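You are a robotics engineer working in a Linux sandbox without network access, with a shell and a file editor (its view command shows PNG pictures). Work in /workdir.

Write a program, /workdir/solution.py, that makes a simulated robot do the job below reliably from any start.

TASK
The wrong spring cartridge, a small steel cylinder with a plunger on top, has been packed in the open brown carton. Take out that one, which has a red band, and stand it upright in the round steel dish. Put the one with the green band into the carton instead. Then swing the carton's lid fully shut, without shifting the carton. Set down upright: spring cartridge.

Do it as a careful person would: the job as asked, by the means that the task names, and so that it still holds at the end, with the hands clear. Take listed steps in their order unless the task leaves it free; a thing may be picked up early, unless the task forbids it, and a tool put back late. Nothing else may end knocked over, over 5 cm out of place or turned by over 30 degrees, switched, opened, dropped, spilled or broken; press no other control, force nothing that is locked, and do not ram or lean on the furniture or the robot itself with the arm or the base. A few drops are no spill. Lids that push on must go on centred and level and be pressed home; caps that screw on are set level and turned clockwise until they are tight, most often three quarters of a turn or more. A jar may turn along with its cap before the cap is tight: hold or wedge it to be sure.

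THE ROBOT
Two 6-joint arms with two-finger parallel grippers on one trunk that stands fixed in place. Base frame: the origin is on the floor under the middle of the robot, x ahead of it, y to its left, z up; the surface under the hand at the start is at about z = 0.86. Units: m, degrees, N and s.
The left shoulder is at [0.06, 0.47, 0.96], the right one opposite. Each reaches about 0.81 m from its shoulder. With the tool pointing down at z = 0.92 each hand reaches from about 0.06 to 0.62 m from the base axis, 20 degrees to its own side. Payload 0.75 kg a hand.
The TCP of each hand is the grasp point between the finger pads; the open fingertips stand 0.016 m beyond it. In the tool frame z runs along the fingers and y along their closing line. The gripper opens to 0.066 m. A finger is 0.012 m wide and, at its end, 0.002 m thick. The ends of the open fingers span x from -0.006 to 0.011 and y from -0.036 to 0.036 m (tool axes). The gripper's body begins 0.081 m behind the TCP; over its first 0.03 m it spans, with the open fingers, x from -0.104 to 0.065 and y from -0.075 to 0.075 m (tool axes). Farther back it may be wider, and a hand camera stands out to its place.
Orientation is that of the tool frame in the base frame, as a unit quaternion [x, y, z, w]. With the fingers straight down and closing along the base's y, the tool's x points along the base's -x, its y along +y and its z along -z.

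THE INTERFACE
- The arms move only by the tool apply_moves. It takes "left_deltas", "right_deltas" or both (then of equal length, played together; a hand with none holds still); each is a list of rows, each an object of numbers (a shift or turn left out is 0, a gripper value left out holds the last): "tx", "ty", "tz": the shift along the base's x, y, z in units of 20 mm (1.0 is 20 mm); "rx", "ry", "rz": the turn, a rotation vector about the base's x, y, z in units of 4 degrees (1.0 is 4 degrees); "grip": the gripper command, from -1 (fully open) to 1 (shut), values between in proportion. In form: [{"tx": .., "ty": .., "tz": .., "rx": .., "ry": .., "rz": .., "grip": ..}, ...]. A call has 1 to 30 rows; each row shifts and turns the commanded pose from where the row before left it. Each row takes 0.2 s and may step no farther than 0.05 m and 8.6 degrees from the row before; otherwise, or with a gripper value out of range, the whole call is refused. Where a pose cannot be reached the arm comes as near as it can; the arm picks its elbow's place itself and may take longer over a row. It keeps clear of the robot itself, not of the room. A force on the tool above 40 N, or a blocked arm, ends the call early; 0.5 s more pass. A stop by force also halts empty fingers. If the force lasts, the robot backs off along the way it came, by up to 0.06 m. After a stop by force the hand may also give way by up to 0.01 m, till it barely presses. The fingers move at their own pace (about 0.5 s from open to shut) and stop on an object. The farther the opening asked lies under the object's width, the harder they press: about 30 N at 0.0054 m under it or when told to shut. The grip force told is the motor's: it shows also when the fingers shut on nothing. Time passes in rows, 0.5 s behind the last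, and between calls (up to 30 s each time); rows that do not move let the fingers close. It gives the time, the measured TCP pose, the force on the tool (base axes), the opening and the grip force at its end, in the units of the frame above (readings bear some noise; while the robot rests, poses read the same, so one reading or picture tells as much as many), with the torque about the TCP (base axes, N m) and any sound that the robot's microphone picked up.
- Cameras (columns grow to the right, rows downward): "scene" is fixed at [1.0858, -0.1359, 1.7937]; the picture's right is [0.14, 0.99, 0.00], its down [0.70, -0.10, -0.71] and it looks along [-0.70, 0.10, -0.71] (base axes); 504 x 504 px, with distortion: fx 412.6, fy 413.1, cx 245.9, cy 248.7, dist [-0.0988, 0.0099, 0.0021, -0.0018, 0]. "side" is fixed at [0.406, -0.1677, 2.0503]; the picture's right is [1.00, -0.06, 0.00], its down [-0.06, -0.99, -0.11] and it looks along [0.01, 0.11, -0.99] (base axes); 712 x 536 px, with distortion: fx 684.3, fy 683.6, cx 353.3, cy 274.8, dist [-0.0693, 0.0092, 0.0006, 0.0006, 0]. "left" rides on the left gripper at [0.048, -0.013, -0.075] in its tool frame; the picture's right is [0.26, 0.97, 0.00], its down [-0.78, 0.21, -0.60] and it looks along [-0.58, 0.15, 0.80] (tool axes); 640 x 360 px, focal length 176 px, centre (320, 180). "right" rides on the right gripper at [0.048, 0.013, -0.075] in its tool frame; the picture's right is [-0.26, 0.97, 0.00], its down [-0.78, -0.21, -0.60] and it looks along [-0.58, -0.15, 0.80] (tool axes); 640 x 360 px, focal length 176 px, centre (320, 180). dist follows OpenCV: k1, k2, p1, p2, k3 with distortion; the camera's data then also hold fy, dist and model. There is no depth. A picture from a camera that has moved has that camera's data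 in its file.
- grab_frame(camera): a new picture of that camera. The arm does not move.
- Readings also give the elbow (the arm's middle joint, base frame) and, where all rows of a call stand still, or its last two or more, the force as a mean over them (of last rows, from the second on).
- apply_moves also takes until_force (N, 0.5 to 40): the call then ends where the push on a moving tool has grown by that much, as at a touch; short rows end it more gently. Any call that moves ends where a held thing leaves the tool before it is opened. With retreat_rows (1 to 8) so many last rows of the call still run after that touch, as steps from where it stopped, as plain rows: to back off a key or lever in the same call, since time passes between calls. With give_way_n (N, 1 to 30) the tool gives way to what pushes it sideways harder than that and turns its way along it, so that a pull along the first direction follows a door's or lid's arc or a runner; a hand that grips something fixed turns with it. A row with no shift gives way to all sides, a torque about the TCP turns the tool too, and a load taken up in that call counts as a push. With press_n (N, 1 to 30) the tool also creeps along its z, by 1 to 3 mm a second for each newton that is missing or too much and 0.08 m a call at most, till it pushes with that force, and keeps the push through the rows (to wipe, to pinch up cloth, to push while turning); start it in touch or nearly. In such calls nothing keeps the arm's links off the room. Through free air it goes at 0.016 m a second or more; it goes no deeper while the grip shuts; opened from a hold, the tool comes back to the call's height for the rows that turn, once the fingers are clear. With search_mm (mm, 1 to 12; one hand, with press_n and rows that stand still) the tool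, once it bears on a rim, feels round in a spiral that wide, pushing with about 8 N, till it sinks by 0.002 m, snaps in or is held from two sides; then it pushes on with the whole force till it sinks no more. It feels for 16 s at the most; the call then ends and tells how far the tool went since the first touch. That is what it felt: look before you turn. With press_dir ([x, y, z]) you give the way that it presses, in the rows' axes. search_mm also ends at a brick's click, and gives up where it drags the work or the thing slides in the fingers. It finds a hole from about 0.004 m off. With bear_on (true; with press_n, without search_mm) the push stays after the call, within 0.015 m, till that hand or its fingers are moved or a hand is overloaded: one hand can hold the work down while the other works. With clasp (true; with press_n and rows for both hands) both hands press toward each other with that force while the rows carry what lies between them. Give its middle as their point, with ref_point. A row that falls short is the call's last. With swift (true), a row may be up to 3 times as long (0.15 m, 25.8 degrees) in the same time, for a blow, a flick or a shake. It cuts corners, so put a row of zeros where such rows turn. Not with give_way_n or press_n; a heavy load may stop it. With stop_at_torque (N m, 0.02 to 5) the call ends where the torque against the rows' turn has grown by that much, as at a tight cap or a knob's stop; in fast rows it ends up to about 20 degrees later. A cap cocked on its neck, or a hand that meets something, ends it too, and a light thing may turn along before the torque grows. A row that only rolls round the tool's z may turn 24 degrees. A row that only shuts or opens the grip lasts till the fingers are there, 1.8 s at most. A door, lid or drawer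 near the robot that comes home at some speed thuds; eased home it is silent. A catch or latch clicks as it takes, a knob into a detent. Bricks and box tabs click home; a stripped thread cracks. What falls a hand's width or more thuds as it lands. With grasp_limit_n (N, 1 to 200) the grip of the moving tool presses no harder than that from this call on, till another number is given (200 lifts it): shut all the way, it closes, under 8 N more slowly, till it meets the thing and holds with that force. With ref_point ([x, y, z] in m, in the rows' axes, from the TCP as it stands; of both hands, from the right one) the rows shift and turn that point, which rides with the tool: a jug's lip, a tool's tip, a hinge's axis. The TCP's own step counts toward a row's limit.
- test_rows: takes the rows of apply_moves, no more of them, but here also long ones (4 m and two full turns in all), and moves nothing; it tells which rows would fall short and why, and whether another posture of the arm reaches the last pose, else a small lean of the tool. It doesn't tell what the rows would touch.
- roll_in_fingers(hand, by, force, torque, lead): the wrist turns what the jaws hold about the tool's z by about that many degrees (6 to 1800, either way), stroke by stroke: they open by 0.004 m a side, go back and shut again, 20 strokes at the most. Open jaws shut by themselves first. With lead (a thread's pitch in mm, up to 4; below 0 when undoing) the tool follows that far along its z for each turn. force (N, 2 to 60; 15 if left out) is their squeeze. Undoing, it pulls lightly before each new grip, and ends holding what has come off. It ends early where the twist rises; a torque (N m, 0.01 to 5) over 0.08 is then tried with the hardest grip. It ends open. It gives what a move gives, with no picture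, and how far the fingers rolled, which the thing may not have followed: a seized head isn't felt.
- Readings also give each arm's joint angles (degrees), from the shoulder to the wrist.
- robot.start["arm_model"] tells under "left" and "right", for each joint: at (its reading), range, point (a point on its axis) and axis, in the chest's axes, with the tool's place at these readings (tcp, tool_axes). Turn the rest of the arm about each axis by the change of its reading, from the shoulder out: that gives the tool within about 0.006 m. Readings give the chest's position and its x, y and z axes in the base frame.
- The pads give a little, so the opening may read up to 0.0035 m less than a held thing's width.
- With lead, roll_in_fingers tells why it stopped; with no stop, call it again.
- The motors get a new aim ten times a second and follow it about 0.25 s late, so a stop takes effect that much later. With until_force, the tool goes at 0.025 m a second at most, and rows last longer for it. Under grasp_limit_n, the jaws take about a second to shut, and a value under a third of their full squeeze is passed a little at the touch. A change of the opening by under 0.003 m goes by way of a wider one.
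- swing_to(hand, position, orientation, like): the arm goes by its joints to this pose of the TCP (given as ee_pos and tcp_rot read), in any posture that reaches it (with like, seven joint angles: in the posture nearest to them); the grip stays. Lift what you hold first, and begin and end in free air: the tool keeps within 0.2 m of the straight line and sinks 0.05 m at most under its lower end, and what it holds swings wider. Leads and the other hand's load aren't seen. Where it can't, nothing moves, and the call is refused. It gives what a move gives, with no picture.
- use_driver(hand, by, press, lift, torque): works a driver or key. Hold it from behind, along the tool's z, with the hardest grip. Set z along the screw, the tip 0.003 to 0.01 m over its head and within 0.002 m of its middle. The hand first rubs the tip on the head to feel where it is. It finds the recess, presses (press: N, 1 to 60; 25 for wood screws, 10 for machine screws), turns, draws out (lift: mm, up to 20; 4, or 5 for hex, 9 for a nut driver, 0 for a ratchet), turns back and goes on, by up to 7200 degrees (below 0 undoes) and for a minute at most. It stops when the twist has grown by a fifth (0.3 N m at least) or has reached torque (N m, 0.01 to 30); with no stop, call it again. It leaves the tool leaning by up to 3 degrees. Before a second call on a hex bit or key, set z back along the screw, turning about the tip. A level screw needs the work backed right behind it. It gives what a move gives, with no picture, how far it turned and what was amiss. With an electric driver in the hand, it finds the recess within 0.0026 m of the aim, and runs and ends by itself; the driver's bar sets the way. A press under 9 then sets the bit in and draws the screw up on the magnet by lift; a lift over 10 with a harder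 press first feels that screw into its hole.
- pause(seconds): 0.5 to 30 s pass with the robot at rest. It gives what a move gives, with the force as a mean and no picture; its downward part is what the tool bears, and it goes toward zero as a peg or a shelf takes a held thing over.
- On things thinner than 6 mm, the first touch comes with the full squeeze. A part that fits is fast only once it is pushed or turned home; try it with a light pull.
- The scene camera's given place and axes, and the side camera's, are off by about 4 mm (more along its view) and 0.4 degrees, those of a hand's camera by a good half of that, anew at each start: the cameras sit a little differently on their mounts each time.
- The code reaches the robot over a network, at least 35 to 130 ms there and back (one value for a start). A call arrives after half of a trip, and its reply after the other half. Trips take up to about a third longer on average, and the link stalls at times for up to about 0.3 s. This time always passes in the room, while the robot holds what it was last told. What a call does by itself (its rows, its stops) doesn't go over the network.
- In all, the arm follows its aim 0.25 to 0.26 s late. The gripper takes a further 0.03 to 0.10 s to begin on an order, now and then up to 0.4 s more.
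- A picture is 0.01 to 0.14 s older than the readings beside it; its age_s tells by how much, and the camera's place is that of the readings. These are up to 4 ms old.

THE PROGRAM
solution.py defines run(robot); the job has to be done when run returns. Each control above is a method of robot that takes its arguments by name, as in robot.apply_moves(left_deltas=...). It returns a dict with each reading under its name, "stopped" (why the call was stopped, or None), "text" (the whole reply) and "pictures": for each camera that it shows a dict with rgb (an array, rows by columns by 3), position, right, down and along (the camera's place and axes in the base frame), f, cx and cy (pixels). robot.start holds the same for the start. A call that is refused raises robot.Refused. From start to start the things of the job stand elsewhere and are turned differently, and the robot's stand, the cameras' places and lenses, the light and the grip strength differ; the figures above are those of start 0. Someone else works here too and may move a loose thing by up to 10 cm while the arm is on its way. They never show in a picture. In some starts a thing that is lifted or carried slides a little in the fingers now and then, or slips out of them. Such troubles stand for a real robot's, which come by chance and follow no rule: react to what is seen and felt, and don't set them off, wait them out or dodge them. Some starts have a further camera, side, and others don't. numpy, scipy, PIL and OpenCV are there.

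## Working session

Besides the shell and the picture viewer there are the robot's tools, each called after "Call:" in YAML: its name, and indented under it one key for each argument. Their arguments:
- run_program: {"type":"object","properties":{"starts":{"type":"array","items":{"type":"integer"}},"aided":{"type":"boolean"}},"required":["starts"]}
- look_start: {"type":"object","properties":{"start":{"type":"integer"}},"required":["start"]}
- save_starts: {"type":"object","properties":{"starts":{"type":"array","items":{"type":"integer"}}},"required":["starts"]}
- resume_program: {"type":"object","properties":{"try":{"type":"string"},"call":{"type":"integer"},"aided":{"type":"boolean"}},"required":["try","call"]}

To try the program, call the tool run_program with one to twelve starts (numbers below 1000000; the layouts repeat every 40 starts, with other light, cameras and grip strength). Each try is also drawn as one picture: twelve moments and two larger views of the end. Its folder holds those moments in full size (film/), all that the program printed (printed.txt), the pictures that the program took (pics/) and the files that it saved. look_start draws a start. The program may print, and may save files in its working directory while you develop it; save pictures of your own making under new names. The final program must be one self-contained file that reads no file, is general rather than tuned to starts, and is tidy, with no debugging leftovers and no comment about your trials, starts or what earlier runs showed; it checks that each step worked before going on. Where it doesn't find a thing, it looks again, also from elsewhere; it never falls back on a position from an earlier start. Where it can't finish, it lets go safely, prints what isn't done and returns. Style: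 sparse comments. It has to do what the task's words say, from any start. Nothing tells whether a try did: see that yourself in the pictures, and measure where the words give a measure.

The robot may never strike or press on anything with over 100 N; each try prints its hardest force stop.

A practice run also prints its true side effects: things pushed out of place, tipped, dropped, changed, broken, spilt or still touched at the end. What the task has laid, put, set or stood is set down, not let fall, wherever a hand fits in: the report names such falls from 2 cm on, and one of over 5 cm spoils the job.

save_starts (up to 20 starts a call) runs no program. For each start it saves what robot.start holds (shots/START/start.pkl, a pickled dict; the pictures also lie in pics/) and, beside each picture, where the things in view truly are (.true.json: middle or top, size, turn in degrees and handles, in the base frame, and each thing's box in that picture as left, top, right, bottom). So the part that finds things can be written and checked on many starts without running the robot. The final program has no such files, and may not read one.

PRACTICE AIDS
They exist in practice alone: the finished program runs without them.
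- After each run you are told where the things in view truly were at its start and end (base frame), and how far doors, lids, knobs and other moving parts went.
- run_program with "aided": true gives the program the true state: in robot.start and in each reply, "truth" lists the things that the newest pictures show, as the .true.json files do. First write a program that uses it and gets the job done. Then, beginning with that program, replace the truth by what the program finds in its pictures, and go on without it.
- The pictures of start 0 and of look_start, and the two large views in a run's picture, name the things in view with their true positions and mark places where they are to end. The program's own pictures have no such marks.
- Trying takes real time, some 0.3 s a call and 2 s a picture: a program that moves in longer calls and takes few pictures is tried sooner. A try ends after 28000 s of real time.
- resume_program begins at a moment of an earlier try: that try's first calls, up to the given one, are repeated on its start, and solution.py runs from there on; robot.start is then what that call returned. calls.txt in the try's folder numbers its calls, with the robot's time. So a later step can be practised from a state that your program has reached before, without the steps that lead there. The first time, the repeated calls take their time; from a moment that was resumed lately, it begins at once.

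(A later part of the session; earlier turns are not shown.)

Call:
run_program:
  starts: [45,49,51,85,87,89,99,91]
  aided: true

```text
start 45: the program ran to its end; ended at 445 s after 288 calls; force stops 0; side effects: none; picture: runs/026_start45/film.png
truly, at the start (base frame, m): spring cartridge middle [0.55, 0.051, 0.876], turned -90.0 degrees; dish top [0.553, -0.142, 0.874], turned -77.0 degrees; spring cartridge middle [0.357, -0.235, 0.873], turned -18.0 degrees; parts carton middle [0.55, 0.05, 0.916], turned 0.0 degrees; carton lid middle [0.55, 0.161, 1.054], turned to 110.1 degrees (shut 0.0, open 175.0); cartridge plunger middle [0.357, -0.235, 0.892], slid to -0.0 (shut 0.0, open 0.009); carton tuck flap middle [0.55, 0.177, 1.128], turned to -4.0 degrees (shut -4.0, open 35.0); lifting lever middle [0.679, 0.321, 1.044], turned to 0.0 degrees (shut 0.0, open 30.0); gauge zero key middle [0.679, 0.385, 0.985], slid to -0.0 (shut 0.0, open 0.002); gauge spindle middle [0.689, 0.385, 0.998], slid to -0.0 (shut 0.0, open 0.03)
truly, at the end (base frame, m): spring cartridge middle [0.552, -0.145, 0.887], turned -133.0 degrees; dish top [0.553, -0.142, 0.874], turned -77.0 degrees; spring cartridge middle [0.554, 0.052, 0.876], turned -37.0 degrees; parts carton middle [0.55, 0.051, 0.916], turned 0.0 degrees; carton lid middle [0.55, 0.05, 0.972], turned to -0.0 degrees (shut 0.0, open 175.0); lifting lever middle [0.679, 0.321, 1.044], turned to 0.0 degrees (shut 0.0, open 30.0); gauge spindle middle [0.689, 0.385, 0.998], slid to -0.0 (shut 0.0, open 0.03)
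truly, parts that move: carton lid turns from 0 (shut) to 175 (open) degrees: 110.1 at the start, -0 to 110.3 on the way, -0 at the end; cartridge plunger slides from 0 (shut) to 9 (open) mm: -0 at the start, -0 to -0 on the way, -0 at the end; carton tuck flap turns from -4 (shut) to 35 (open) degrees: -4 at the start, -4 to 1 on the way, -0.6 at the end; lifting lever turns from 0 (shut) to 30 (open) degrees: 0 at the start, 0 to 0 on the way, 0 at the end; gauge zero key slides from 0 (shut) to 2 (open) mm: -0 at the start, -0 to -0 on the way, -0 at the end; gauge spindle slides from 0 (shut) to 30 (open) mm: -0 at the start, -0 to -0 on the way, -0 at the end; bagged adjusting bolt top turns from 0 (shut) to 70 (open) degrees: 0.3 at the start, 0.3 to 0.3 on the way, 0.3 at the end
Done.

start 49: the program ran to its end; ended at 257 s after 170 calls; force stops 3, the hardest at 40 N; side effects: none; picture: runs/026_start49/film.png
truly, at the start (base frame, m): spring cartridge middle [0.5, 0.001, 0.876], turned -90.0 degrees; dish top [0.493, -0.283, 0.874], turned -67.0 degrees; spring cartridge middle [0.344, -0.227, 0.873], turned 22.0 degrees; parts carton middle [0.5, 0.0, 0.916], turned 0.0 degrees; carton lid middle [0.5, 0.111, 1.054], turned to 110.1 degrees (shut 0.0, open 175.0); cartridge plunger middle [0.344, -0.227, 0.892], slid to -0.0 (shut 0.0, open 0.009); steel parts dish middle [0.493, -0.283, 0.881], turned -67.0 degrees; gauge zero key middle [0.629, 0.335, 0.985], slid to -0.0 (shut 0.0, open 0.002); carton tuck flap middle [0.5, 0.127, 1.128], turned to -4.0 degrees (shut -4.0, open 35.0); gauge spindle middle [0.639, 0.335, 0.998], slid to -0.0 (shut 0.0, open 0.03); lifting lever middle [0.629, 0.271, 1.044], turned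 to 0.0 degrees (shut 0.0, open 30.0); tester power switch middle [0.578, 0.67, 0.895], turned to -35.0 degrees (shut -35.0, open 35.0)
truly, at the end (base frame, m): spring cartridge middle [0.495, -0.284, 0.887], turned -93.0 degrees; dish top [0.493, -0.283, 0.874], turned -67.0 degrees; parts carton middle [0.5, 0.0, 0.916], turned 0.0 degrees; carton lid middle [0.5, -0.001, 0.972], turned to -0.0 degrees (shut 0.0, open 175.0); cartridge plunger middle [0.495, -0.284, 0.906], slid to -0.0 (shut 0.0, open 0.009); steel parts dish middle [0.493, -0.283, 0.881], turned -67.0 degrees; gauge zero key middle [0.629, 0.335, 0.985], slid to -0.0 (shut 0.0, open 0.002); gauge spindle middle [0.639, 0.335, 0.998], slid to -0.0 (shut 0.0, open 0.03); lifting lever middle [0.629, 0.271, 1.044], turned to 0.0 degrees (shut 0.0, open 30.0); tester power switch middle [0.578, 0.67, 0.895], turned to -35.0 degrees (shut -35.0, open 35.0)
truly, parts that move: carton lid turns from 0 (shut) to 175 (open) degrees: 110.1 at the start, -0 to 110.2 on the way, -0 at the end; cartridge plunger slides from 0 (shut) to 9 (open) mm: -0 at the start, -0 to 0.5 on the way, -0 at the end; gauge zero key slides from 0 (shut) to 2 (open) mm: -0 at the start, -0 to -0 on the way, -0 at the end; carton tuck flap turns from -4 (shut) to 35 (open) degrees: -4 at the start, -4 to 0.1 on the way, -0.6 at the end; gauge spindle slides from 0 (shut) to 30 (open) mm: -0 at the start, -0 to -0 on the way, -0 at the end; lifting lever turns from 0 (shut) to 30 (open) degrees: 0 at the start, 0 to 0 on the way, 0 at the end; tester power switch turns from -35 (shut) to 35 (open) degrees: -35 at the start, -35 to -35 on the way, -35 at the end; bagged adjusting bolt top turns from 0 (shut) to 70 (open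) degrees: 0.3 at the start, 0.3 to 0.3 on the way, 0.3 at the end
Trying again: stopped in row 2 (right hand): the force on the tool passed its limit at 40 N (the readings are from after the stop); the commanded pose is now the measured one.
Trying again: stopped in row 3 (right hand): the force on the tool passed its limit at 40 N (the readings are from after the stop); the commanded pose is now the measured one.
Trying again: stopped in row 3 (right hand): the force on the tool passed its limit at 40 N (the readings are from after the stop); the commanded pose is now the measured one.
Done.

start 51: the program ran to its end; ended at 278 s after 177 calls; force stops 0; side effects: none; picture: runs/026_start51/film.png
truly, at the start (base frame, m): spring cartridge middle [0.5, -0.099, 0.876], turned -90.0 degrees; dish top [0.479, -0.383, 0.874], turned 11.0 degrees; spring cartridge middle [0.331, -0.333, 0.873], turned 38.0 degrees; parts carton middle [0.5, -0.1, 0.916], turned 0.0 degrees; carton lid middle [0.5, 0.011, 1.054], turned to 110.1 degrees (shut 0.0, open 175.0); cartridge plunger middle [0.331, -0.333, 0.892], slid to -0.0 (shut 0.0, open 0.009); steel parts dish middle [0.479, -0.383, 0.881], turned 11.0 degrees; tare key middle [0.57, 0.396, 0.888], slid to -0.0 (shut 0.0, open 0.002); sample key middle [0.57, 0.37, 0.888], slid to -0.0 (shut 0.0, open 0.002); tester power switch middle [0.578, 0.57, 0.895], turned to -35.0 degrees (shut -35.0, open 35.0); gauge zero key middle [0.629, 0.235, 0.985], slid to -0.0 (shut 0.0, open 0.002); gauge spindle middle [0.639, 0.235, 0.998], slid to -0.0 (shut 0.0, open 0.03)
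truly, at the end (base frame, m): spring cartridge middle [0.468, -0.378, 0.887], turned -89.0 degrees; dish top [0.479, -0.383, 0.874], turned 11.0 degrees; parts carton middle [0.5, -0.1, 0.916], turned 0.0 degrees; carton lid middle [0.5, -0.101, 0.972], turned to -0.0 degrees (shut 0.0, open 175.0); cartridge plunger middle [0.468, -0.378, 0.906], slid to -0.0 (shut 0.0, open 0.009); steel parts dish middle [0.479, -0.383, 0.881], turned 11.0 degrees; tare key middle [0.57, 0.396, 0.888], slid to -0.0 (shut 0.0, open 0.002); sample key middle [0.57, 0.37, 0.888], slid to -0.0 (shut 0.0, open 0.002); tester power switch middle [0.578, 0.57, 0.895], turned to -35.0 degrees (shut -35.0, open 35.0); gauge zero key middle [0.629, 0.235, 0.985], slid to -0.0 (shut 0.0, open 0.002); gauge spindle middle [0.639, 0.235, 0.998], slid to -0.0 (shut 0.0, open 0.03)
truly, parts that move: carton lid turns from 0 (shut) to 175 (open) degrees: 110.1 at the start, -0 to 110.2 on the way, -0 at the end; cartridge plunger slides from 0 (shut) to 9 (open) mm: -0 at the start, -0 to -0 on the way, -0 at the end; tare key slides from 0 (shut) to 2 (open) mm: -0 at the start, -0 to -0 on the way, -0 at the end; sample key slides from 0 (shut) to 2 (open) mm: -0 at the start, -0 to -0 on the way, -0 at the end; tester power switch turns from -35 (shut) to 35 (open) degrees: -35 at the start, -35 to -35 on the way, -35 at the end; gauge zero key slides from 0 (shut) to 2 (open) mm: -0 at the start, -0 to -0 on the way, -0 at the end; gauge spindle slides from 0 (shut) to 30 (open) mm: -0 at the start, -0 to -0 on the way, -0 at the end; carton tuck flap turns from -4 (shut) to 35 (open) degrees: -4 at the start, -4 to -0.1 on the way, -0.6 at the end
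Trying again: the cartridge is out of sight.
Done.

start 85: the program ran to its end; ended at 441 s after 306 calls; force stops 0; side effects: none; picture: runs/026_start85/film.png
truly, at the start (base frame, m): spring cartridge middle [0.55, 0.051, 0.876], turned -90.0 degrees; dish top [0.553, -0.142, 0.874], turned -77.0 degrees; spring cartridge middle [0.357, -0.235, 0.873], turned -18.0 degrees; parts carton middle [0.55, 0.05, 0.916], turned 0.0 degrees; carton lid middle [0.55, 0.161, 1.054], turned to 110.1 degrees (shut 0.0, open 175.0); cartridge plunger middle [0.357, -0.235, 0.892], slid to -0.0 (shut 0.0, open 0.009); carton tuck flap middle [0.55, 0.177, 1.128], turned to -4.0 degrees (shut -4.0, open 35.0); lifting lever middle [0.679, 0.321, 1.044], turned to 0.0 degrees (shut 0.0, open 30.0); sample key middle [0.62, 0.52, 0.888], slid to -0.0 (shut 0.0, open 0.002); gauge zero key middle [0.679, 0.385, 0.985], slid to -0.0 (shut 0.0, open 0.002); tare key middle [0.62, 0.546, 0.888], slid to -0.0 (shut 0.0, open 0.002); gauge spindle middle [0.689, 0.385, 0.998], slid to -0.0 (shut 0.0, open 0.03)
truly, at the end (base frame, m): spring cartridge middle [0.553, -0.142, 0.887], turned -132.0 degrees; dish top [0.553, -0.142, 0.874], turned -77.0 degrees; spring cartridge middle [0.578, 0.053, 0.876], turned -31.0 degrees; parts carton middle [0.548, 0.054, 0.916], turned -1.0 degrees; carton lid middle [0.548, 0.053, 0.972], turned to -0.0 degrees (shut 0.0, open 175.0); lifting lever middle [0.679, 0.321, 1.044], turned to 0.0 degrees (shut 0.0, open 30.0); sample key middle [0.62, 0.52, 0.888], slid to -0.0 (shut 0.0, open 0.002); gauge zero key middle [0.679, 0.385, 0.985], slid to -0.0 (shut 0.0, open 0.002); tare key middle [0.62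, 0.546, 0.888], slid to -0.0 (shut 0.0, open 0.002); gauge spindle middle [0.689, 0.385, 0.998], slid to -0.0 (shut 0.0, open 0.03)
truly, parts that move: carton lid turns from 0 (shut) to 175 (open) degrees: 110.1 at the start, -0 to 110.3 on the way, -0 at the end; cartridge plunger slides from 0 (shut) to 9 (open) mm: -0 at the start, -0 to -0 on the way, -0 at the end; carton tuck flap turns from -4 (shut) to 35 (open) degrees: -4 at the start, -4 to 0.9 on the way, -0.6 at the end; lifting lever turns from 0 (shut) to 30 (open) degrees: 0 at the start, 0 to 0 on the way, 0 at the end; sample key slides from 0 (shut) to 2 (open) mm: -0 at the start, -0 to -0 on the way, -0 at the end; gauge zero key slides from 0 (shut) to 2 (open) mm: -0 at the start, -0 to -0 on the way, -0 at the end; tare key slides from 0 (shut) to 2 (open) mm: -0 at the start, -0 to -0 on the way, -0 at the end; gauge spindle slides from 0 (shut) to 30 (open) mm: -0 at the start, -0 to -0 on the way, -0 at the end
Done.

start 87: the program ran to its end; ended at 512 s after 351 calls; force stops 9, the hardest at 40 N; side effects: none; picture: runs/026_start87/film.png
truly, at the start (base frame, m): spring cartridge middle [0.45, 0.051, 0.876], turned -90.0 degrees; dish top [0.453, -0.201, 0.874], turned 6.0 degrees; spring cartridge middle [0.315, -0.242, 0.873], turned 52.0 degrees; parts carton middle [0.45, 0.05, 0.916], turned 0.0 degrees; carton lid middle [0.45, 0.161, 1.054], turned to 110.1 degrees (shut 0.0, open 175.0); carton tuck flap middle [0.45, 0.177, 1.128], turned to -4.0 degrees (shut -4.0, open 35.0); lifting lever middle [0.579, 0.321, 1.044], turned to 0.0 degrees (shut 0.0, open 30.0); gauge zero key middle [0.579, 0.385, 0.985], slid to -0.0 (shut 0.0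, open 0.002); gauge spindle middle [0.589, 0.385, 0.998], slid to -0.0 (shut 0.0, open 0.03); cartridge plunger middle [0.315, -0.242, 0.892], slid to -0.0 (shut 0.0, open 0.009); sample key middle [0.52, 0.52, 0.888], slid to -0.0 (shut 0.0, open 0.002); tare key middle [0.52, 0.546, 0.888], slid to -0.0 (shut 0.0, open 0.002); height gauge middle [0.615, 0.385, 0.967], turned -90.0 degrees; steel parts dish middle [0.453, -0.201, 0.881], turned 6.0 degrees; counting scale middle [0.61, 0.57, 0.886], turned -90.0 degrees; tester power switch middle [0.528, 0.72, 0.895], turned to -35.0 degrees (shut -35.0, open 35.0)
truly, at the end (base frame, m): spring cartridge middle [0.451, -0.201, 0.887], turned -42.0 degrees; dish top [0.453, -0.201, 0.874], turned 6.0 degrees; parts carton middle [0.45, 0.051, 0.916], turned 0.0 degrees; carton lid middle [0.45, 0.05, 0.972], turned to -0.0 degrees (shut 0.0, open 175.0); lifting lever middle [0.579, 0.321, 1.044], turned to 0.0 degrees (shut 0.0, open 30.0); gauge zero key middle [0.579, 0.385, 0.985], slid to -0.0 (shut 0.0, open 0.002); gauge spindle middle [0.589, 0.385, 0.998], slid to -0.0 (shut 0.0, open 0.03); sample key middle [0.52, 0.52, 0.888], slid to -0.0 (shut 0.0, open 0.002); tare key middle [0.52, 0.546, 0.888], slid to -0.0 (shut 0.0, open 0.002); cartridge plunger middle [0.451, -0.201, 0.906], slid to -0.0 (shut 0.0, open 0.009); height gauge middle [0.615, 0.385, 0.967], turned -90.0 degrees; steel parts dish middle [0.453, -0.201, 0.881], turned 6.0 degrees; counting scale middle [0.61, 0.57, 0.886], turned -90.0 degrees; tester power switch middle [0.528, 0.72, 0.895], turned to -35.0 degrees (shut -35.0, open 35.0); bagged timing belt middle [0.627, -0.458, 0.865], turned 6.0 degrees
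truly, parts that move: carton lid turns from 0 (shut) to 175 (open) degrees: 110.1 at the start, -0 to 110.4 on the way, -0 at the end; carton tuck flap turns from -4 (shut) to 35 (open) degrees: -4 at the start, -4 to -0.6 on the way, -0.6 at the end; lifting lever turns from 0 (shut) to 30 (open) degrees: 0 at the start, 0 to 0 on the way, 0 at the end; gauge zero key slides from 0 (shut) to 2 (open) mm: -0 at the start, -0 to -0 on the way, -0 at the end; gauge spindle slides from 0 (shut) to 30 (open) mm: -0 at the start, -0 to -0 on the way, -0 at the end; cartridge plunger slides from 0 (shut) to 9 (open) mm: -0 at the start, -0 to 1.3 on the way, -0 at the end; sample key slides from 0 (shut) to 2 (open) mm: -0 at the start, -0 to -0 on the way, -0 at the end; tare key slides from 0 (shut) to 2 (open) mm: -0 at the start, -0 to -0 on the way, -0 at the end
Trying again: stopped in row 3 (right hand): the force on the tool passed its limit at 40 N (the readings are from after the stop); the commanded pose is now the measured one.
Trying again: stopped in row 2 (right hand): the force on the tool passed its limit at 40 N (the readings are from after the stop); the commanded pose is now the measured one.
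Trying again: stopped in row 3 (right hand): the force on the tool passed its limit at 40 N (the readings are from after the stop); the commanded pose is now the measured one.
Trying again: the cartridge slipped out of the fingers.
Trying again: stopped in row 3 (right hand): the force on the tool passed its limit at 40 N (the readings are from after the stop); the commanded pose is now the measured one.
Trying again: stopped in row 3 (right hand): the force on the tool passed its limit at 40 N (the readings are from after the stop); the commanded pose is now the measured one.
Trying again: stopped in row 3 (right hand): the force on the tool passed its limit at 40 N (the readings are from after the stop); the commanded pose is now the measured one.
Trying again: stopped in row 3 (right hand): the force on the tool passed its limit at 40 N (the readings are from after the stop); the commanded pose is now the measured one.
Trying again: stopped in row 3 (right hand): the force on the tool passed its limit at 40 N (the readings are from after the stop); the commanded pose is now the measured one.
Trying again: stopped in row 1 (right hand): the force on the tool passed its limit at 40 N (the readings are from after the stop); the commanded pose is now the measured one.
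Done.

start 89: the program ran to its end; ended at 230 s after 160 calls; force stops 0; side effects: spring cartridge tipped; carton was pushed out of place; carton is still touched; picture: runs/026_start89/film.png
truly, at the start (base frame, m): spring cartridge middle [0.5, 0.001, 0.876], turned -90.0 degrees; dish top [0.493, -0.283, 0.874], turned -67.0 degrees; spring cartridge middle [0.344, -0.227, 0.873], turned 22.0 degrees; parts carton middle [0.5, 0.0, 0.916], turned 0.0 degrees; carton lid middle [0.5, 0.111, 1.054], turned to 110.1 degrees (shut 0.0, open 175.0); cartridge plunger middle [0.344, -0.227, 0.892], slid to -0.0 (shut 0.0, open 0.009); sample key middle [0.57, 0.47, 0.888], slid to -0.0 (shut 0.0, open 0.002); tare key middle [0.57, 0.496, 0.888], slid to -0.0 (shut 0.0, open 0.002); steel parts dish middle [0.493, -0.283, 0.881], turned -67.0 degrees; gauge zero key middle [0.629, 0.335, 0.985], slid to -0.0 (shut 0.0, open 0.002); carton tuck flap middle [0.5, 0.127, 1.128], turned to -4.0 degrees (shut -4.0, open 35.0); gauge spindle middle [0.639, 0.335, 0.998], slid to -0.0 (shut 0.0, open 0.03); lifting lever middle [0.629, 0.271, 1.044], turned to 0.0 degrees (shut 0.0, open 30.0); tester power switch middle [0.578, 0.67, 0.895], turned to -35.0 degrees (shut -35.0, open 35.0)
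truly, at the end (base frame, m): dish top [0.504, -0.291, 0.874], turned -67.0 degrees; spring cartridge middle [0.35, -0.237, 0.873], turned 22.0 degrees; parts carton middle [0.332, -0.549, 1.144], turned -178.0 degrees; carton lid middle [0.343, -0.722, 1.194], turned to 175.0 degrees (shut 0.0, open 175.0); carton tuck flap middle [0.346, -0.797, 1.205], turned to -4.0 degrees (shut -4.0, open 35.0); cartridge plunger middle [0.35, -0.237, 0.892], slid to -0.0 (shut 0.0, open 0.009); sample key middle [0.57, 0.47, 0.888], slid to -0.0 (shut 0.0, open 0.002); tare key middle [0.57, 0.496, 0.888], slid to -0.0 (shut 0.0, open 0.002); steel parts dish middle [0.504, -0.291, 0.881], turned -67.0 degrees; gauge zero key middle [0.629, 0.335, 0.985], slid to -0.0 (shut 0.0, open 0.002); gauge spindle middle [0.639, 0.335, 0.998], slid to -0.0 (shut 0.0, open 0.03); lifting lever middle [0.629, 0.271, 1.044], turned to 0.0 degrees (shut 0.0, open 30.0); tester power switch middle [0.578, 0.67, 0.895], turned to -35.0 degrees (shut -35.0, open 35.0)
truly, parts that move: carton lid turns from 0 (shut) to 175 (open) degrees: 110.1 at the start, 110.1 to 175 on the way, 175 at the end; cartridge plunger slides from 0 (shut) to 9 (open) mm: -0 at the start, -0 to 9 on the way, -0 at the end; sample key slides from 0 (shut) to 2 (open) mm: -0 at the start, -0 to -0 on the way, -0 at the end; tare key slides from 0 (shut) to 2 (open) mm: -0 at the start, -0 to -0 on the way, -0 at the end; gauge zero key slides from 0 (shut) to 2 (open) mm: -0 at the start, -0 to -0 on the way, -0 at the end; carton tuck flap turns from -4 (shut) to 35 (open) degrees: -4 at the start, -4 to -4 on the way, -4 at the end; gauge spindle slides from 0 (shut) to 30 (open) mm: -0 at the start, -0 to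 -0 on the way, -0 at the end; lifting lever turns from 0 (shut) to 30 (open) degrees: 0 at the start, 0 to 0 on the way, 0 at the end
Trying again: the cartridge is out of sight.
Trying again: the dish is not where it was.
Giving up: the carton or the dish can't be found.
Trying again: the hand is held up.
Trying again: the hand is held up.
Trying again: the cartridge slipped out of the fingers.
Not done: stand the red cartridge in the dish; stand the green cartridge in the carton; check that the red one still stands in the dish; shut the lid.

start 99: the program ran to its end; ended at 234 s after 155 calls; force stops 0; side effects: none; picture: runs/026_start99/film.png
truly, at the start (base frame, m): spring cartridge middle [0.5, 0.001, 0.876], turned -90.0 degrees; dish top [0.488, -0.234, 0.874], turned -87.0 degrees; spring cartridge middle [0.323, -0.14, 0.873], turned 88.0 degrees; parts carton middle [0.5, 0.0, 0.916], turned 0.0 degrees; carton lid middle [0.5, 0.111, 1.054], turned to 110.1 degrees (shut 0.0, open 175.0); sample key middle [0.57, 0.47, 0.888], slid to -0.0 (shut 0.0, open 0.002); tare key middle [0.57, 0.496, 0.888], slid to -0.0 (shut 0.0, open 0.002); gauge zero key middle [0.629, 0.335, 0.985], slid to -0.0 (shut 0.0, open 0.002); carton tuck flap middle [0.5, 0.127, 1.128], turned to -4.0 degrees (shut -4.0, open 35.0); gauge spindle middle [0.639, 0.335, 0.998], slid to -0.0 (shut 0.0, open 0.03); lifting lever middle [0.629, 0.271, 1.044], turned to 0.0 degrees (shut 0.0, open 30.0); steel parts dish middle [0.488, -0.234, 0.881], turned -87.0 degrees; cartridge plunger middle [0.323, -0.14, 0.892], slid to -0.0 (shut 0.0, open 0.009); tester power switch middle [0.578, 0.67, 0.895], turned to -35.0 degrees (shut -35.0, open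 35.0)
truly, at the end (base frame, m): spring cartridge middle [0.493, -0.224, 0.887], turned -111.0 degrees; dish top [0.488, -0.234, 0.874], turned -87.0 degrees; parts carton middle [0.5, 0.0, 0.916], turned 0.0 degrees; carton lid middle [0.5, -0.001, 0.972], turned to -0.0 degrees (shut 0.0, open 175.0); sample key middle [0.57, 0.47, 0.888], slid to -0.0 (shut 0.0, open 0.002); tare key middle [0.57, 0.496, 0.888], slid to -0.0 (shut 0.0, open 0.002); cartridge plunger middle [0.493, -0.224, 0.906], slid to -0.0 (shut 0.0, open 0.009); gauge zero key middle [0.629, 0.335, 0.985], slid to -0.0 (shut 0.0, open 0.002); gauge spindle middle [0.639, 0.335, 0.998], slid to -0.0 (shut 0.0, open 0.03); lifting lever middle [0.629, 0.271, 1.044], turned to 0.0 degrees (shut 0.0, open 30.0); steel parts dish middle [0.488, -0.234, 0.881], turned -87.0 degrees; tester power switch middle [0.578, 0.67, 0.895], turned to -35.0 degrees (shut -35.0, open 35.0)
truly, parts that move: carton lid turns from 0 (shut) to 175 (open) degrees: 110.1 at the start, -0 to 110.2 on the way, -0 at the end; sample key slides from 0 (shut) to 2 (open) mm: -0 at the start, -0 to -0 on the way, -0 at the end; tare key slides from 0 (shut) to 2 (open) mm: -0 at the start, -0 to -0 on the way, -0 at the end; gauge zero key slides from 0 (shut) to 2 (open) mm: -0 at the start, -0 to -0 on the way, -0 at the end; carton tuck flap turns from -4 (shut) to 35 (open) degrees: -4 at the start, -4 to 0.9 on the way, -0.6 at the end; gauge spindle slides from 0 (shut) to 30 (open) mm: -0 at the start, -0 to -0 on the way, -0 at the end; lifting lever turns from 0 (shut) to 30 (open) degrees: 0 at the start, 0 to 0 on the way, 0 at the end; cartridge plunger slides from 0 (shut) to 9 (open) mm: -0 at the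 start, -0 to 1.3 on the way, -0 at the end
Done.

start 91: the program ran to its end; ended at 264 s after 173 calls; force stops 0; side effects: none; picture: runs/026_start91/film.png
truly, at the start (base frame, m): spring cartridge middle [0.5, -0.099, 0.876], turned -90.0 degrees; dish top [0.479, -0.383, 0.874], turned 11.0 degrees; spring cartridge middle [0.331, -0.333, 0.873], turned 38.0 degrees; parts carton middle [0.5, -0.1, 0.916], turned 0.0 degrees; carton lid middle [0.5, 0.011, 1.054], turned to 110.1 degrees (shut 0.0, open 175.0); cartridge plunger middle [0.331, -0.333, 0.892], slid to -0.0 (shut 0.0, open 0.009); tare key middle [0.571, 0.396, 0.888], slid to -0.0 (shut 0.0, open 0.002); sample key middle [0.57, 0.37, 0.888], slid to -0.0 (shut 0.0, open 0.002); tester power switch middle [0.578, 0.57, 0.895], turned to -35.0 degrees (shut -35.0, open 35.0); carton tuck flap middle [0.5, 0.027, 1.128], turned to -4.0 degrees (shut -4.0, open 35.0); steel parts dish middle [0.479, -0.383, 0.881], turned 11.0 degrees; gauge spindle middle [0.639, 0.235, 0.998], slid to -0.0 (shut 0.0, open 0.03)
truly, at the end (base frame, m): spring cartridge middle [0.48, -0.382, 0.887], turned -95.0 degrees; dish top [0.479, -0.383, 0.874], turned 11.0 degrees; parts carton middle [0.499, -0.1, 0.916], turned -1.0 degrees; carton lid middle [0.499, -0.101, 0.972], turned to -0.0 degrees (shut 0.0, open 175.0); cartridge plunger middle [0.48, -0.382, 0.906], slid to -0.0 (shut 0.0, open 0.009); tare key middle [0.571, 0.396, 0.888], slid to -0.0 (shut 0.0, open 0.002); sample key middle [0.57, 0.37, 0.888], slid to -0.0 (shut 0.0, open 0.002); tester power switch middle [0.578, 0.57, 0.895], turned to -35.0 degrees (shut -35.0, open 35.0); steel parts dish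 middle [0.479, -0.383, 0.881], turned 11.0 degrees; gauge zero key middle [0.629, 0.235, 0.985], slid to -0.0 (shut 0.0, open 0.002); gauge spindle middle [0.639, 0.235, 0.998], slid to -0.0 (shut 0.0, open 0.03)
truly, parts that move: carton lid turns from 0 (shut) to 175 (open) degrees: 110.1 at the start, -0 to 110.4 on the way, -0 at the end; cartridge plunger slides from 0 (shut) to 9 (open) mm: -0 at the start, -0 to -0 on the way, -0 at the end; tare key slides from 0 (shut) to 2 (open) mm: -0 at the start, -0 to -0 on the way, -0 at the end; sample key slides from 0 (shut) to 2 (open) mm: -0 at the start, -0 to -0 on the way, -0 at the end; tester power switch turns from -35 (shut) to 35 (open) degrees: -35 at the start, -35 to -35 on the way, -35 at the end; carton tuck flap turns from -4 (shut) to 35 (open) degrees: -4 at the start, -4 to 0.5 on the way, 0.5 at the end; gauge spindle slides from 0 (shut) to 30 (open) mm: -0 at the start, -0 to -0 on the way, -0 at the end; bagged adjusting bolt top turns from 0 (shut) to 70 (open) degrees: 0.3 at the start, 0.3 to 0.3 on the way, 0.3 at the end
Done.
```

```bash
cd /workdir; for s in 45 49 51 85 87 89 99 91; do python br.py 26_$s | sed 's/stopped in row . (right hand): the force on the tool pa[a-z ]*/F40/g; s/stopped in row . (right hand): the force on the to/F40/g' | cut -c1-700; done
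```

```text
026_start45 choose 'l' 'body' 'stand' -4 18:pick gap0.021 64:put stand 69:off9 stand touch 1 load ([1, 0, 14], 28) choose 'r' 'body' 'dish' 20 121:pick gap0.021 139:put dish touch 1 load ([4, 0, 14], 9) choose 'r' 'body' 'stand' 16 188:pick gap0.021 206:put stand touch -2 load ([1, -1, 15], 1) choose 'l' 'body' 'carton' 0 253:pick gap0.0213 284:put carton touch -1 load ([3, 0, 12], 30) 386:swing_lid lidseen 3.0 3.8 open 0.26 416:press_lid 431:!!None ['heard: thud'] touch -4 load None lidseen 0.0 -0.0 open 0.29 445:<Done.> 445 DONE 288 {[([552, -145, 887], 0), ([554, 52, 876], 0)], [553, -142], [550, 51, 0.0], -0.0}
026_start49 choose 'r' 'body' 'dish' 7 9:pick gap0.0211 36:put dish 41:!!F4041:!!rebase 41:<F40> 41:put dish 46:!!F4046:!!rebase 46:<F40> 46:put dish 53:!!F4053:!!rebase 53:<F40> 53:put dish touch 0 load ([3, 0, 14], 14) choose 'r' 'head' 'carton' 10 114:pick gap0.0131 134:put carton touch -5 load ([12, 0, 30], 23) 198:swing_lid lidseen 3.0 3.8 open 0.31 231:press_lid touch 0 load None lidseen 0.0 -0.0 open 0.21 257:<Done.> 257 DONE 170 {[([495, -284, 887], 0)], [493, -283], [500, 0, 0.0], -0.0}
026_start51 choose 'r' 'body' 'dish' 15 17:pick 51:off12 gap0.021 55:put dish touch -1 load ([2, -1, 10], 6) choose 'r' 'body' 'carton' 16 116:pick 127:<the cartridge is out of sight.> choose 'r' 'body' 'carton' 16 138:pick gap0.0216 155:put carton touch -1 load ([2, -2, 13], 0) 220:swing_lid lidseen 0.0 3.3 open 0.34 252:press_lid touch -3 load None lidseen 0.0 -0.0 open 0.37 277:<Done.> 277 DONE 177 {[([468, -378, 887], 0)], [479, -383], [500, -100, 0.0], -0.0}
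026_start85 choose 'l' 'body' 'stand' -4 19:pick gap0.021 61:put stand touch 1 load ([5, 1, 15], 30) choose 'r' 'body' 'dish' 20 124:pick gap0.021 139:put dish touch -1 load ([1, 0, 12], 10) choose 'r' 'body' 'stand' 15 186:pick gap0.021 207:put stand touch -2 load ([1, -1, 17], 0) choose 'l' 'body' 'carton' 2 251:pick gap0.025 283:put carton touch 0 load ([-2, 0, 17], 55) 383:swing_lid lidseen 3.0 3.8 open 0.26 414:press_lid 427:!!None ['heard: thud'] touch -4 load None lidseen 0.0 -0.0 open 0.17 440:<Done.> 440 DONE 306 {[([553, -142, 887], 0), ([578, 53, 876], 0)], [553, -142], [548, 54, -1.0], -0.0}
026_start87 choose 'r' 'head' 'dish' 5 16:pick 37:!!F4037:!!rebase 37:<F40> 42:!!F4042:!!rebase 42:<F40> 44:!!F4044:!!rebase 44:<F40> choose 'l' 'head' 'stand' -1 64:pick gap0.013 105:put stand touch -3 load ([3, 0, 32], 1) choose 'r' 'body' 'dish' 19 162:pick gap0.0215 184:put dish touch -1 load ([1, 0, 15], 5) choose 'r' 'body' 'stand' 17 231:pick gap0.0217 261:put stand touch 14 load ([0, 0, 20], 2) choose 'r' 'head' 'carton' 4 310:pick gap0.013 340:put carton 342:!!SLIP 342:!!rebase 342:<the cartridge slipped out of the fingers.> choose 'r' 'head' 'carton' 4 355:pick gap0.0212 378:put carton touch 0 load ([12, -1, 26], 40) 406:!!F40406:!!rebase 406:<F40> 409:!!F40409:!!rebase 409:<F40> 4
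026_start89 choose 'r' 'body' 'dish' 8 18:pick 34:<the cartridge is out of sight.> choose 'r' 'head' 'dish' -19 66:pick gap0.0179 118:put dish 159:<the dish is not where it was.> 187:<Giving up: the carton or the dish can't be found.> 187:put stand 199:!!None ['heard: click'] 202:off9 202:<the hand is held up.> 202:put stand 218:!!None ['heard: click'] 223:off8 223:<the hand is held up.> 223:put stand 226:<the cartridge slipped out of the fingers.> 229:<Not done: stand the red cartridge in the dish; sta> 229 DONE 160 {[([350, -237, 873], 0)], [504, -291], [332, -549, -178.0], 175.0}
026_start99 choose 'r' 'head' 'dish' 10 15:pick gap0.0129 38:put dish touch 0 load ([11, 0, 30], 21) choose 'r' 'body' 'carton' 3 92:pick gap0.0211 108:put carton touch -1 load ([4, -1, 12], 23) 179:swing_lid lidseen 3.0 3.8 open 0.42 210:press_lid touch 0 load None lidseen 0.0 -0.0 open 0.31 233:<Done.> 233 DONE 155 {[([493, -224, 887], 0)], [488, -234], [500, 0, 0.0], -0.0}
026_start91 choose 'r' 'body' 'dish' 17 16:pick gap0.021 50:put dish touch 0 load ([1, 2, 15], 3) choose 'r' 'body' 'carton' 16 116:pick gap0.0215 135:put carton touch -3 load ([0, 1, 16], 0) 205:swing_lid lidseen 0.0 1.1 open 0.2 238:press_lid touch 4 load None lidseen 0.0 -0.0 open 0.17 264:<Done.> 264 DONE 173 {[([480, -382, 887], 0)], [479, -383], [499, -100, -1.0], -0.0}
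```

```bash
cd /workdir && python br.py 26_89 10 135 | grep -v -E "side|  grasp" | cut -c1-150 | head -90
```

```text
  13.6 #3 call 7 right {[([500, 1, 876], 0), ([344, -227, 873], 0)], [493, -283], [500, 0, 0.0], 110.1}
  13.6    at [ 277 -281 1023] want [ 277 -284 1023][41 32  0] dz 0 E [-1.6  1.2  2.8] gap 0.066
  13.6    spots [[343, -224], [367, -206]]
  13.6    cart [ 341 -225  880] moved [-1  3  4] axis [-1.  1. 57.] fit 0.65 red -0.18
  13.6 found green [ 344 -223  877] [ 0.  0. 10.] 0.65
  13.6    route right [ 440  -58 1027][47 32  0] 11 20
  18.2 #4 call 10 right {[([500, 1, 876], 0), ([344, -227, 873], 0)], [493, -283], [500, 0, 0.0], 110.1}
  18.2    at [ 440  -57 1028] want [ 440  -58 1027][47 32  0] dz 0 E [-1.6  1.2  2.8] gap 0.066
  18.2    hand [-1  1  0] [-0.3 -0.2 -0.4] 0.71
  18.2    spots [[512, 13], [485, -8]]
  18.2    cart [498   4 880] moved [ 0 -1  1] axis [-0.  0. 57.] fit 0.73 red 0.32
  18.2 found red [499   5 879] [ 0.  0. 10.] 0.73
  18.2 choose ('r', 'body', 'dish', np.int64(8))
  18.2 BEGIN pick
  21.7 grip 0.046 0.046 [ 440  -57 1028]
  21.7    way [496   5 892][ 61  17 -11] [ 479  -20 1027][ 56  23 -11] [13 17 19 20 20 20 20 20 20 20]
  21.7    route right [ 479  -20 1027][ 56  23 -11] 4 20
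  24.5 #5 call 14 right {[([500, 1, 876], 0), ([344, -227, 873], 0)], [493, -283], [500, 0, 0.0], 110.1}
  24.5    at [ 480  -19 1027] want [ 479  -20 1027][ 56  23 -11] dz 0 E [-1.9  0.9  2.4] gap 0.046
  24.5    hand [-4  0 -1] [0.  0.5 0.5] 0.7
  24.5    cart [499   4 881] moved [ 0 -1  1] axis [ 1.  0. 57.] fit 0.79 red 0.26
  24.5    way [497   5 892][ 61  16 -10] [ 478  -22 1027][ 56  22 -10] [13 16 19 20 20 20 20 20 20 20]
  24.5    route right [ 478  -22 1027][ 56  22 -10] 2 20
  30.5 #6 call 19 right {[([500, 1, 876], 0), ([344, -227, 873], 0)], [493, -283], [500, 0, 0.0], 110.1}
  30.5    at [486 -11 981] want [488  -7 982][ 56  22 -10] dz -1 E [-1.8  1.5  2.9] gap 0.046
  30.5    hand [-2  0 -1] [ 0.4 -0.4 -0.6] 0.76
  30.5    cart [499   5 882] moved [-1  0  3] axis [-1. -0. 57.] fit 0.8 red 0.3
  34.7 #7 call 23 right {[([520, -52, 876], 0), ([344, -227, 873], 0)], [493, -283], [500, 0, 0.0], 110.1}
  34.7    at [497   6 938] want [497   6 937][ 56  22 -10] dz -3 E [-1.4  1.1  2.3] gap 0.046
  34.7    hand [ 1 -1  0] [0.4 0.  0.1] 0.73
  34.7    cart [513  -8 879] moved [ 13 -14   0] axis [-1.  3. 57.] fit 0.03 red 0.0
  34.7 SAY Trying again: the cartridge is out of sight.
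  34.7 BEGIN survey
  34.7    way [497   6 937][ 56  22 -10] [ 478  -28 1027][ 61  22 -10] [20 20 20 20 20 20 20]
  43.3    route right [ 301 -470 1158][0 0 0] 18 20
  47.5 #8 call 31 scene {[([520, -52, 876], 0), ([344, -227, 873], 0)], [493, -283], [500, 0, 0.0], 110.1}
  47.5 carton [496   1] [  0. 108.] 0.77
  47.5 dish [ 490 -284] 0.76
  47.5    route right [ 442  -57 1026][47 32  0] 17 20
  54.8 #10 call 35 right {[([520, -52, 876], 0), ([344, -227, 873], 0)], [493, -283], [500, 0, 0.0], 110.1}
  54.8    at [ 441  -56 1024] want [ 442  -57 1026][47 32  0] dz -3 E [-1.   1.1  2.4] gap 0.046
  54.8    hand [ 1 -5  2] [-0.7 -0.3 -0.2] 0.72
  54.8    spots [[537, -32]]
  54.8    cart [514 -25 872] moved [ 15 -30  -7] axis [-4.  2. 57.] fit 0.13 red 0.0
  54.8    cart [532 -42 879] moved [ -5 -10   0] axis [ 8. 56.  9.] fit 0.21 red -0.17
  54.8    spots [[342, -228], [514, -56], [314, -240]]
  54.8    route right [ 277 -284 1023][41 32  0] 11 20
  60.2 #11 call 37 right {[([520, -52, 876], 0), ([344, -227, 873], 0)], [493, -283], [500, 0, 0.0], 110.1}
  60.2    at [ 278 -281 1022] want [ 277 -284 1023][41 32  0] dz -1 E [-1.7  0.8  2.2] gap 0.046
  60.2    spots [[355, -215], [331, -233]]
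  60.2    cart [ 343 -226  879] moved [1 2 3] axis [-1.  1. 57.] fit 0.64 red -0.19
  60.2    cart [ 345 -224  875] moved [-10  -9  -1] axis [ 0.  1. 57.] fit 0.62 red -0.19
  60.2    cart [ 341 -227  881] moved [10  6  5] axis [-1.  1. 57.] fit 0.64 red -0.19
  60.2    route right [ 428  -60 1023][ 2 32  0] 11 20
  66.0 #12 call 40 right {[([520, -52, 876], 0), ([344, -227, 873], 0)], [493, -283], [500, 0, 0.0], 110.1}
  66.0    at [ 427  -59 1024] want [ 428  -60 1023][ 2 32  0] dz -1 E [-1.7  0.8  2.2] gap 0.046
  66.0    hand [ 0 -4 -6] [ 0.  -1.4 -0.9] 0.72
  66.0    spots [[539, -43], [512, -61]]
  66.0    cart [521 -44 881] moved [ 7 12  2] axis [-2. -0. 57.] fit 0.71 red 0.23
  66.0 found red [522 -44 879] [ 0.  0. 10.] 0.71
  66.0 choose ('r', 'head', 'dish', np.int64(-19))
  66.0 BEGIN pick
  74.5 grip 0.046 0.046 [ 428  -59 1018]
  74.5    way [517 -42 908][ 90   1 -21] [ 513  -27 1028][105   7 -31] [ 0  6 17 20 20 20 20 20 20]
  74.5    route right [ 513  -27 1028][105   7 -31] 17 19
  80.1 #13 call 44 right {[([520, -52, 876], 0), ([344, -227, 873], 0)], [493, -283], [500, 0, 0.0], 110.1}
  80.1    at [ 513  -28 1027] want [ 513  -27 1028][105   7 -31] dz -7 E [-1.7 -0.5  1.3] gap 0.046
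  80.1    hand [-65  11  18] [-8.  -8.9  0.3] 0.45
  80.1    cart [524 -48 881] moved [ 2 -4  2] axis [-1. -1. 57.] fit 0.57 red 0.06
  80.1    way [520 -57 908][183 -15  -5] [ 465  -63 1028][183 -18  -3] [ 3  5  5  6  7  8 13 20 20]
  80.1    route right [ 465  -63 1028][183 -18  -3] 16 20
  92.6 #14 call 52 right {[([520, -52, 876], 0), ([344, -227, 873], 0)], [493, -283], [500, 0, 0.0], 110.1}
  92.6    at [ 484  -61 1000] want [483 -62 998][183 -18  -3] dz -7 E [-1.7 -0.5  1.3] gap 0.046
  92.6    hand [-3  2  5] [0.2 2.9 0.7] 0.81
  92.6    cart [521 -45 883] moved [-4  2  4] axis [ 2.  1. 57.] fit 0.66 red 0.0
 101.7 #15 call 60 right {[([520, -52, 876], 0), ([344, -227, 873], 0)], [493, -283], [500, 0, 0.0], 110.1}
 101.7    at [490 -59 953] want [492 -59 953][178 -18  -1] dz -2 E [-1.4  2.4  2. ] gap 0.046
 101.7    hand [ 1 -1  2] [-0.5  0.6  0.1] 0.79
 101.7    cart [520 -46 885] moved [-1 -1  6] axis [ 2.  0. 57.] fit 0.66 red 0.01
 108.2 #16 call 66 right {[([522, -48, 876], 0), ([344, -227, 873], 0)], [493, -283], [502, 4, 1.0], 110.5}
 108.2    at [514 -52 909] want [515 -54 908][183 -15  -5] dz -2 E [-2.  3.  2.] gap 0.046
 108.2    hand [-3 -4  0] [ 0.6 -0.3 -0.4] 0.66
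 108.2    cart [523 -41 878] moved [ 2  5 -1] axis [ 2.  0. 57.] fit 0.67 red 0.05
 111.2 #17 call 69 right {[([524, -47, 876], 0), ([344, -227, 873], 0)], [493, -283], [503, 6, 1.0], 112.1}
 111.2    at [519 -50 908] want [518 -49 908][183 -15  -5] dz -1 E [-1.3  2.7  1.6] gap 0.0461
 111.2    hand [-3 -2  0] [-0.2 -0.4 -0.6] 0.76
 111.2    cart [524 -39 880] moved [2 2 1] axis [ 1. -2. 57.] fit 0.68 red 0.08
 118.2 grip 0 0.0179 [519 -50 907]
 118.2 BEGIN put
 118.2    drop dish 20 [ 484 -284  919][183 -15   0]
```

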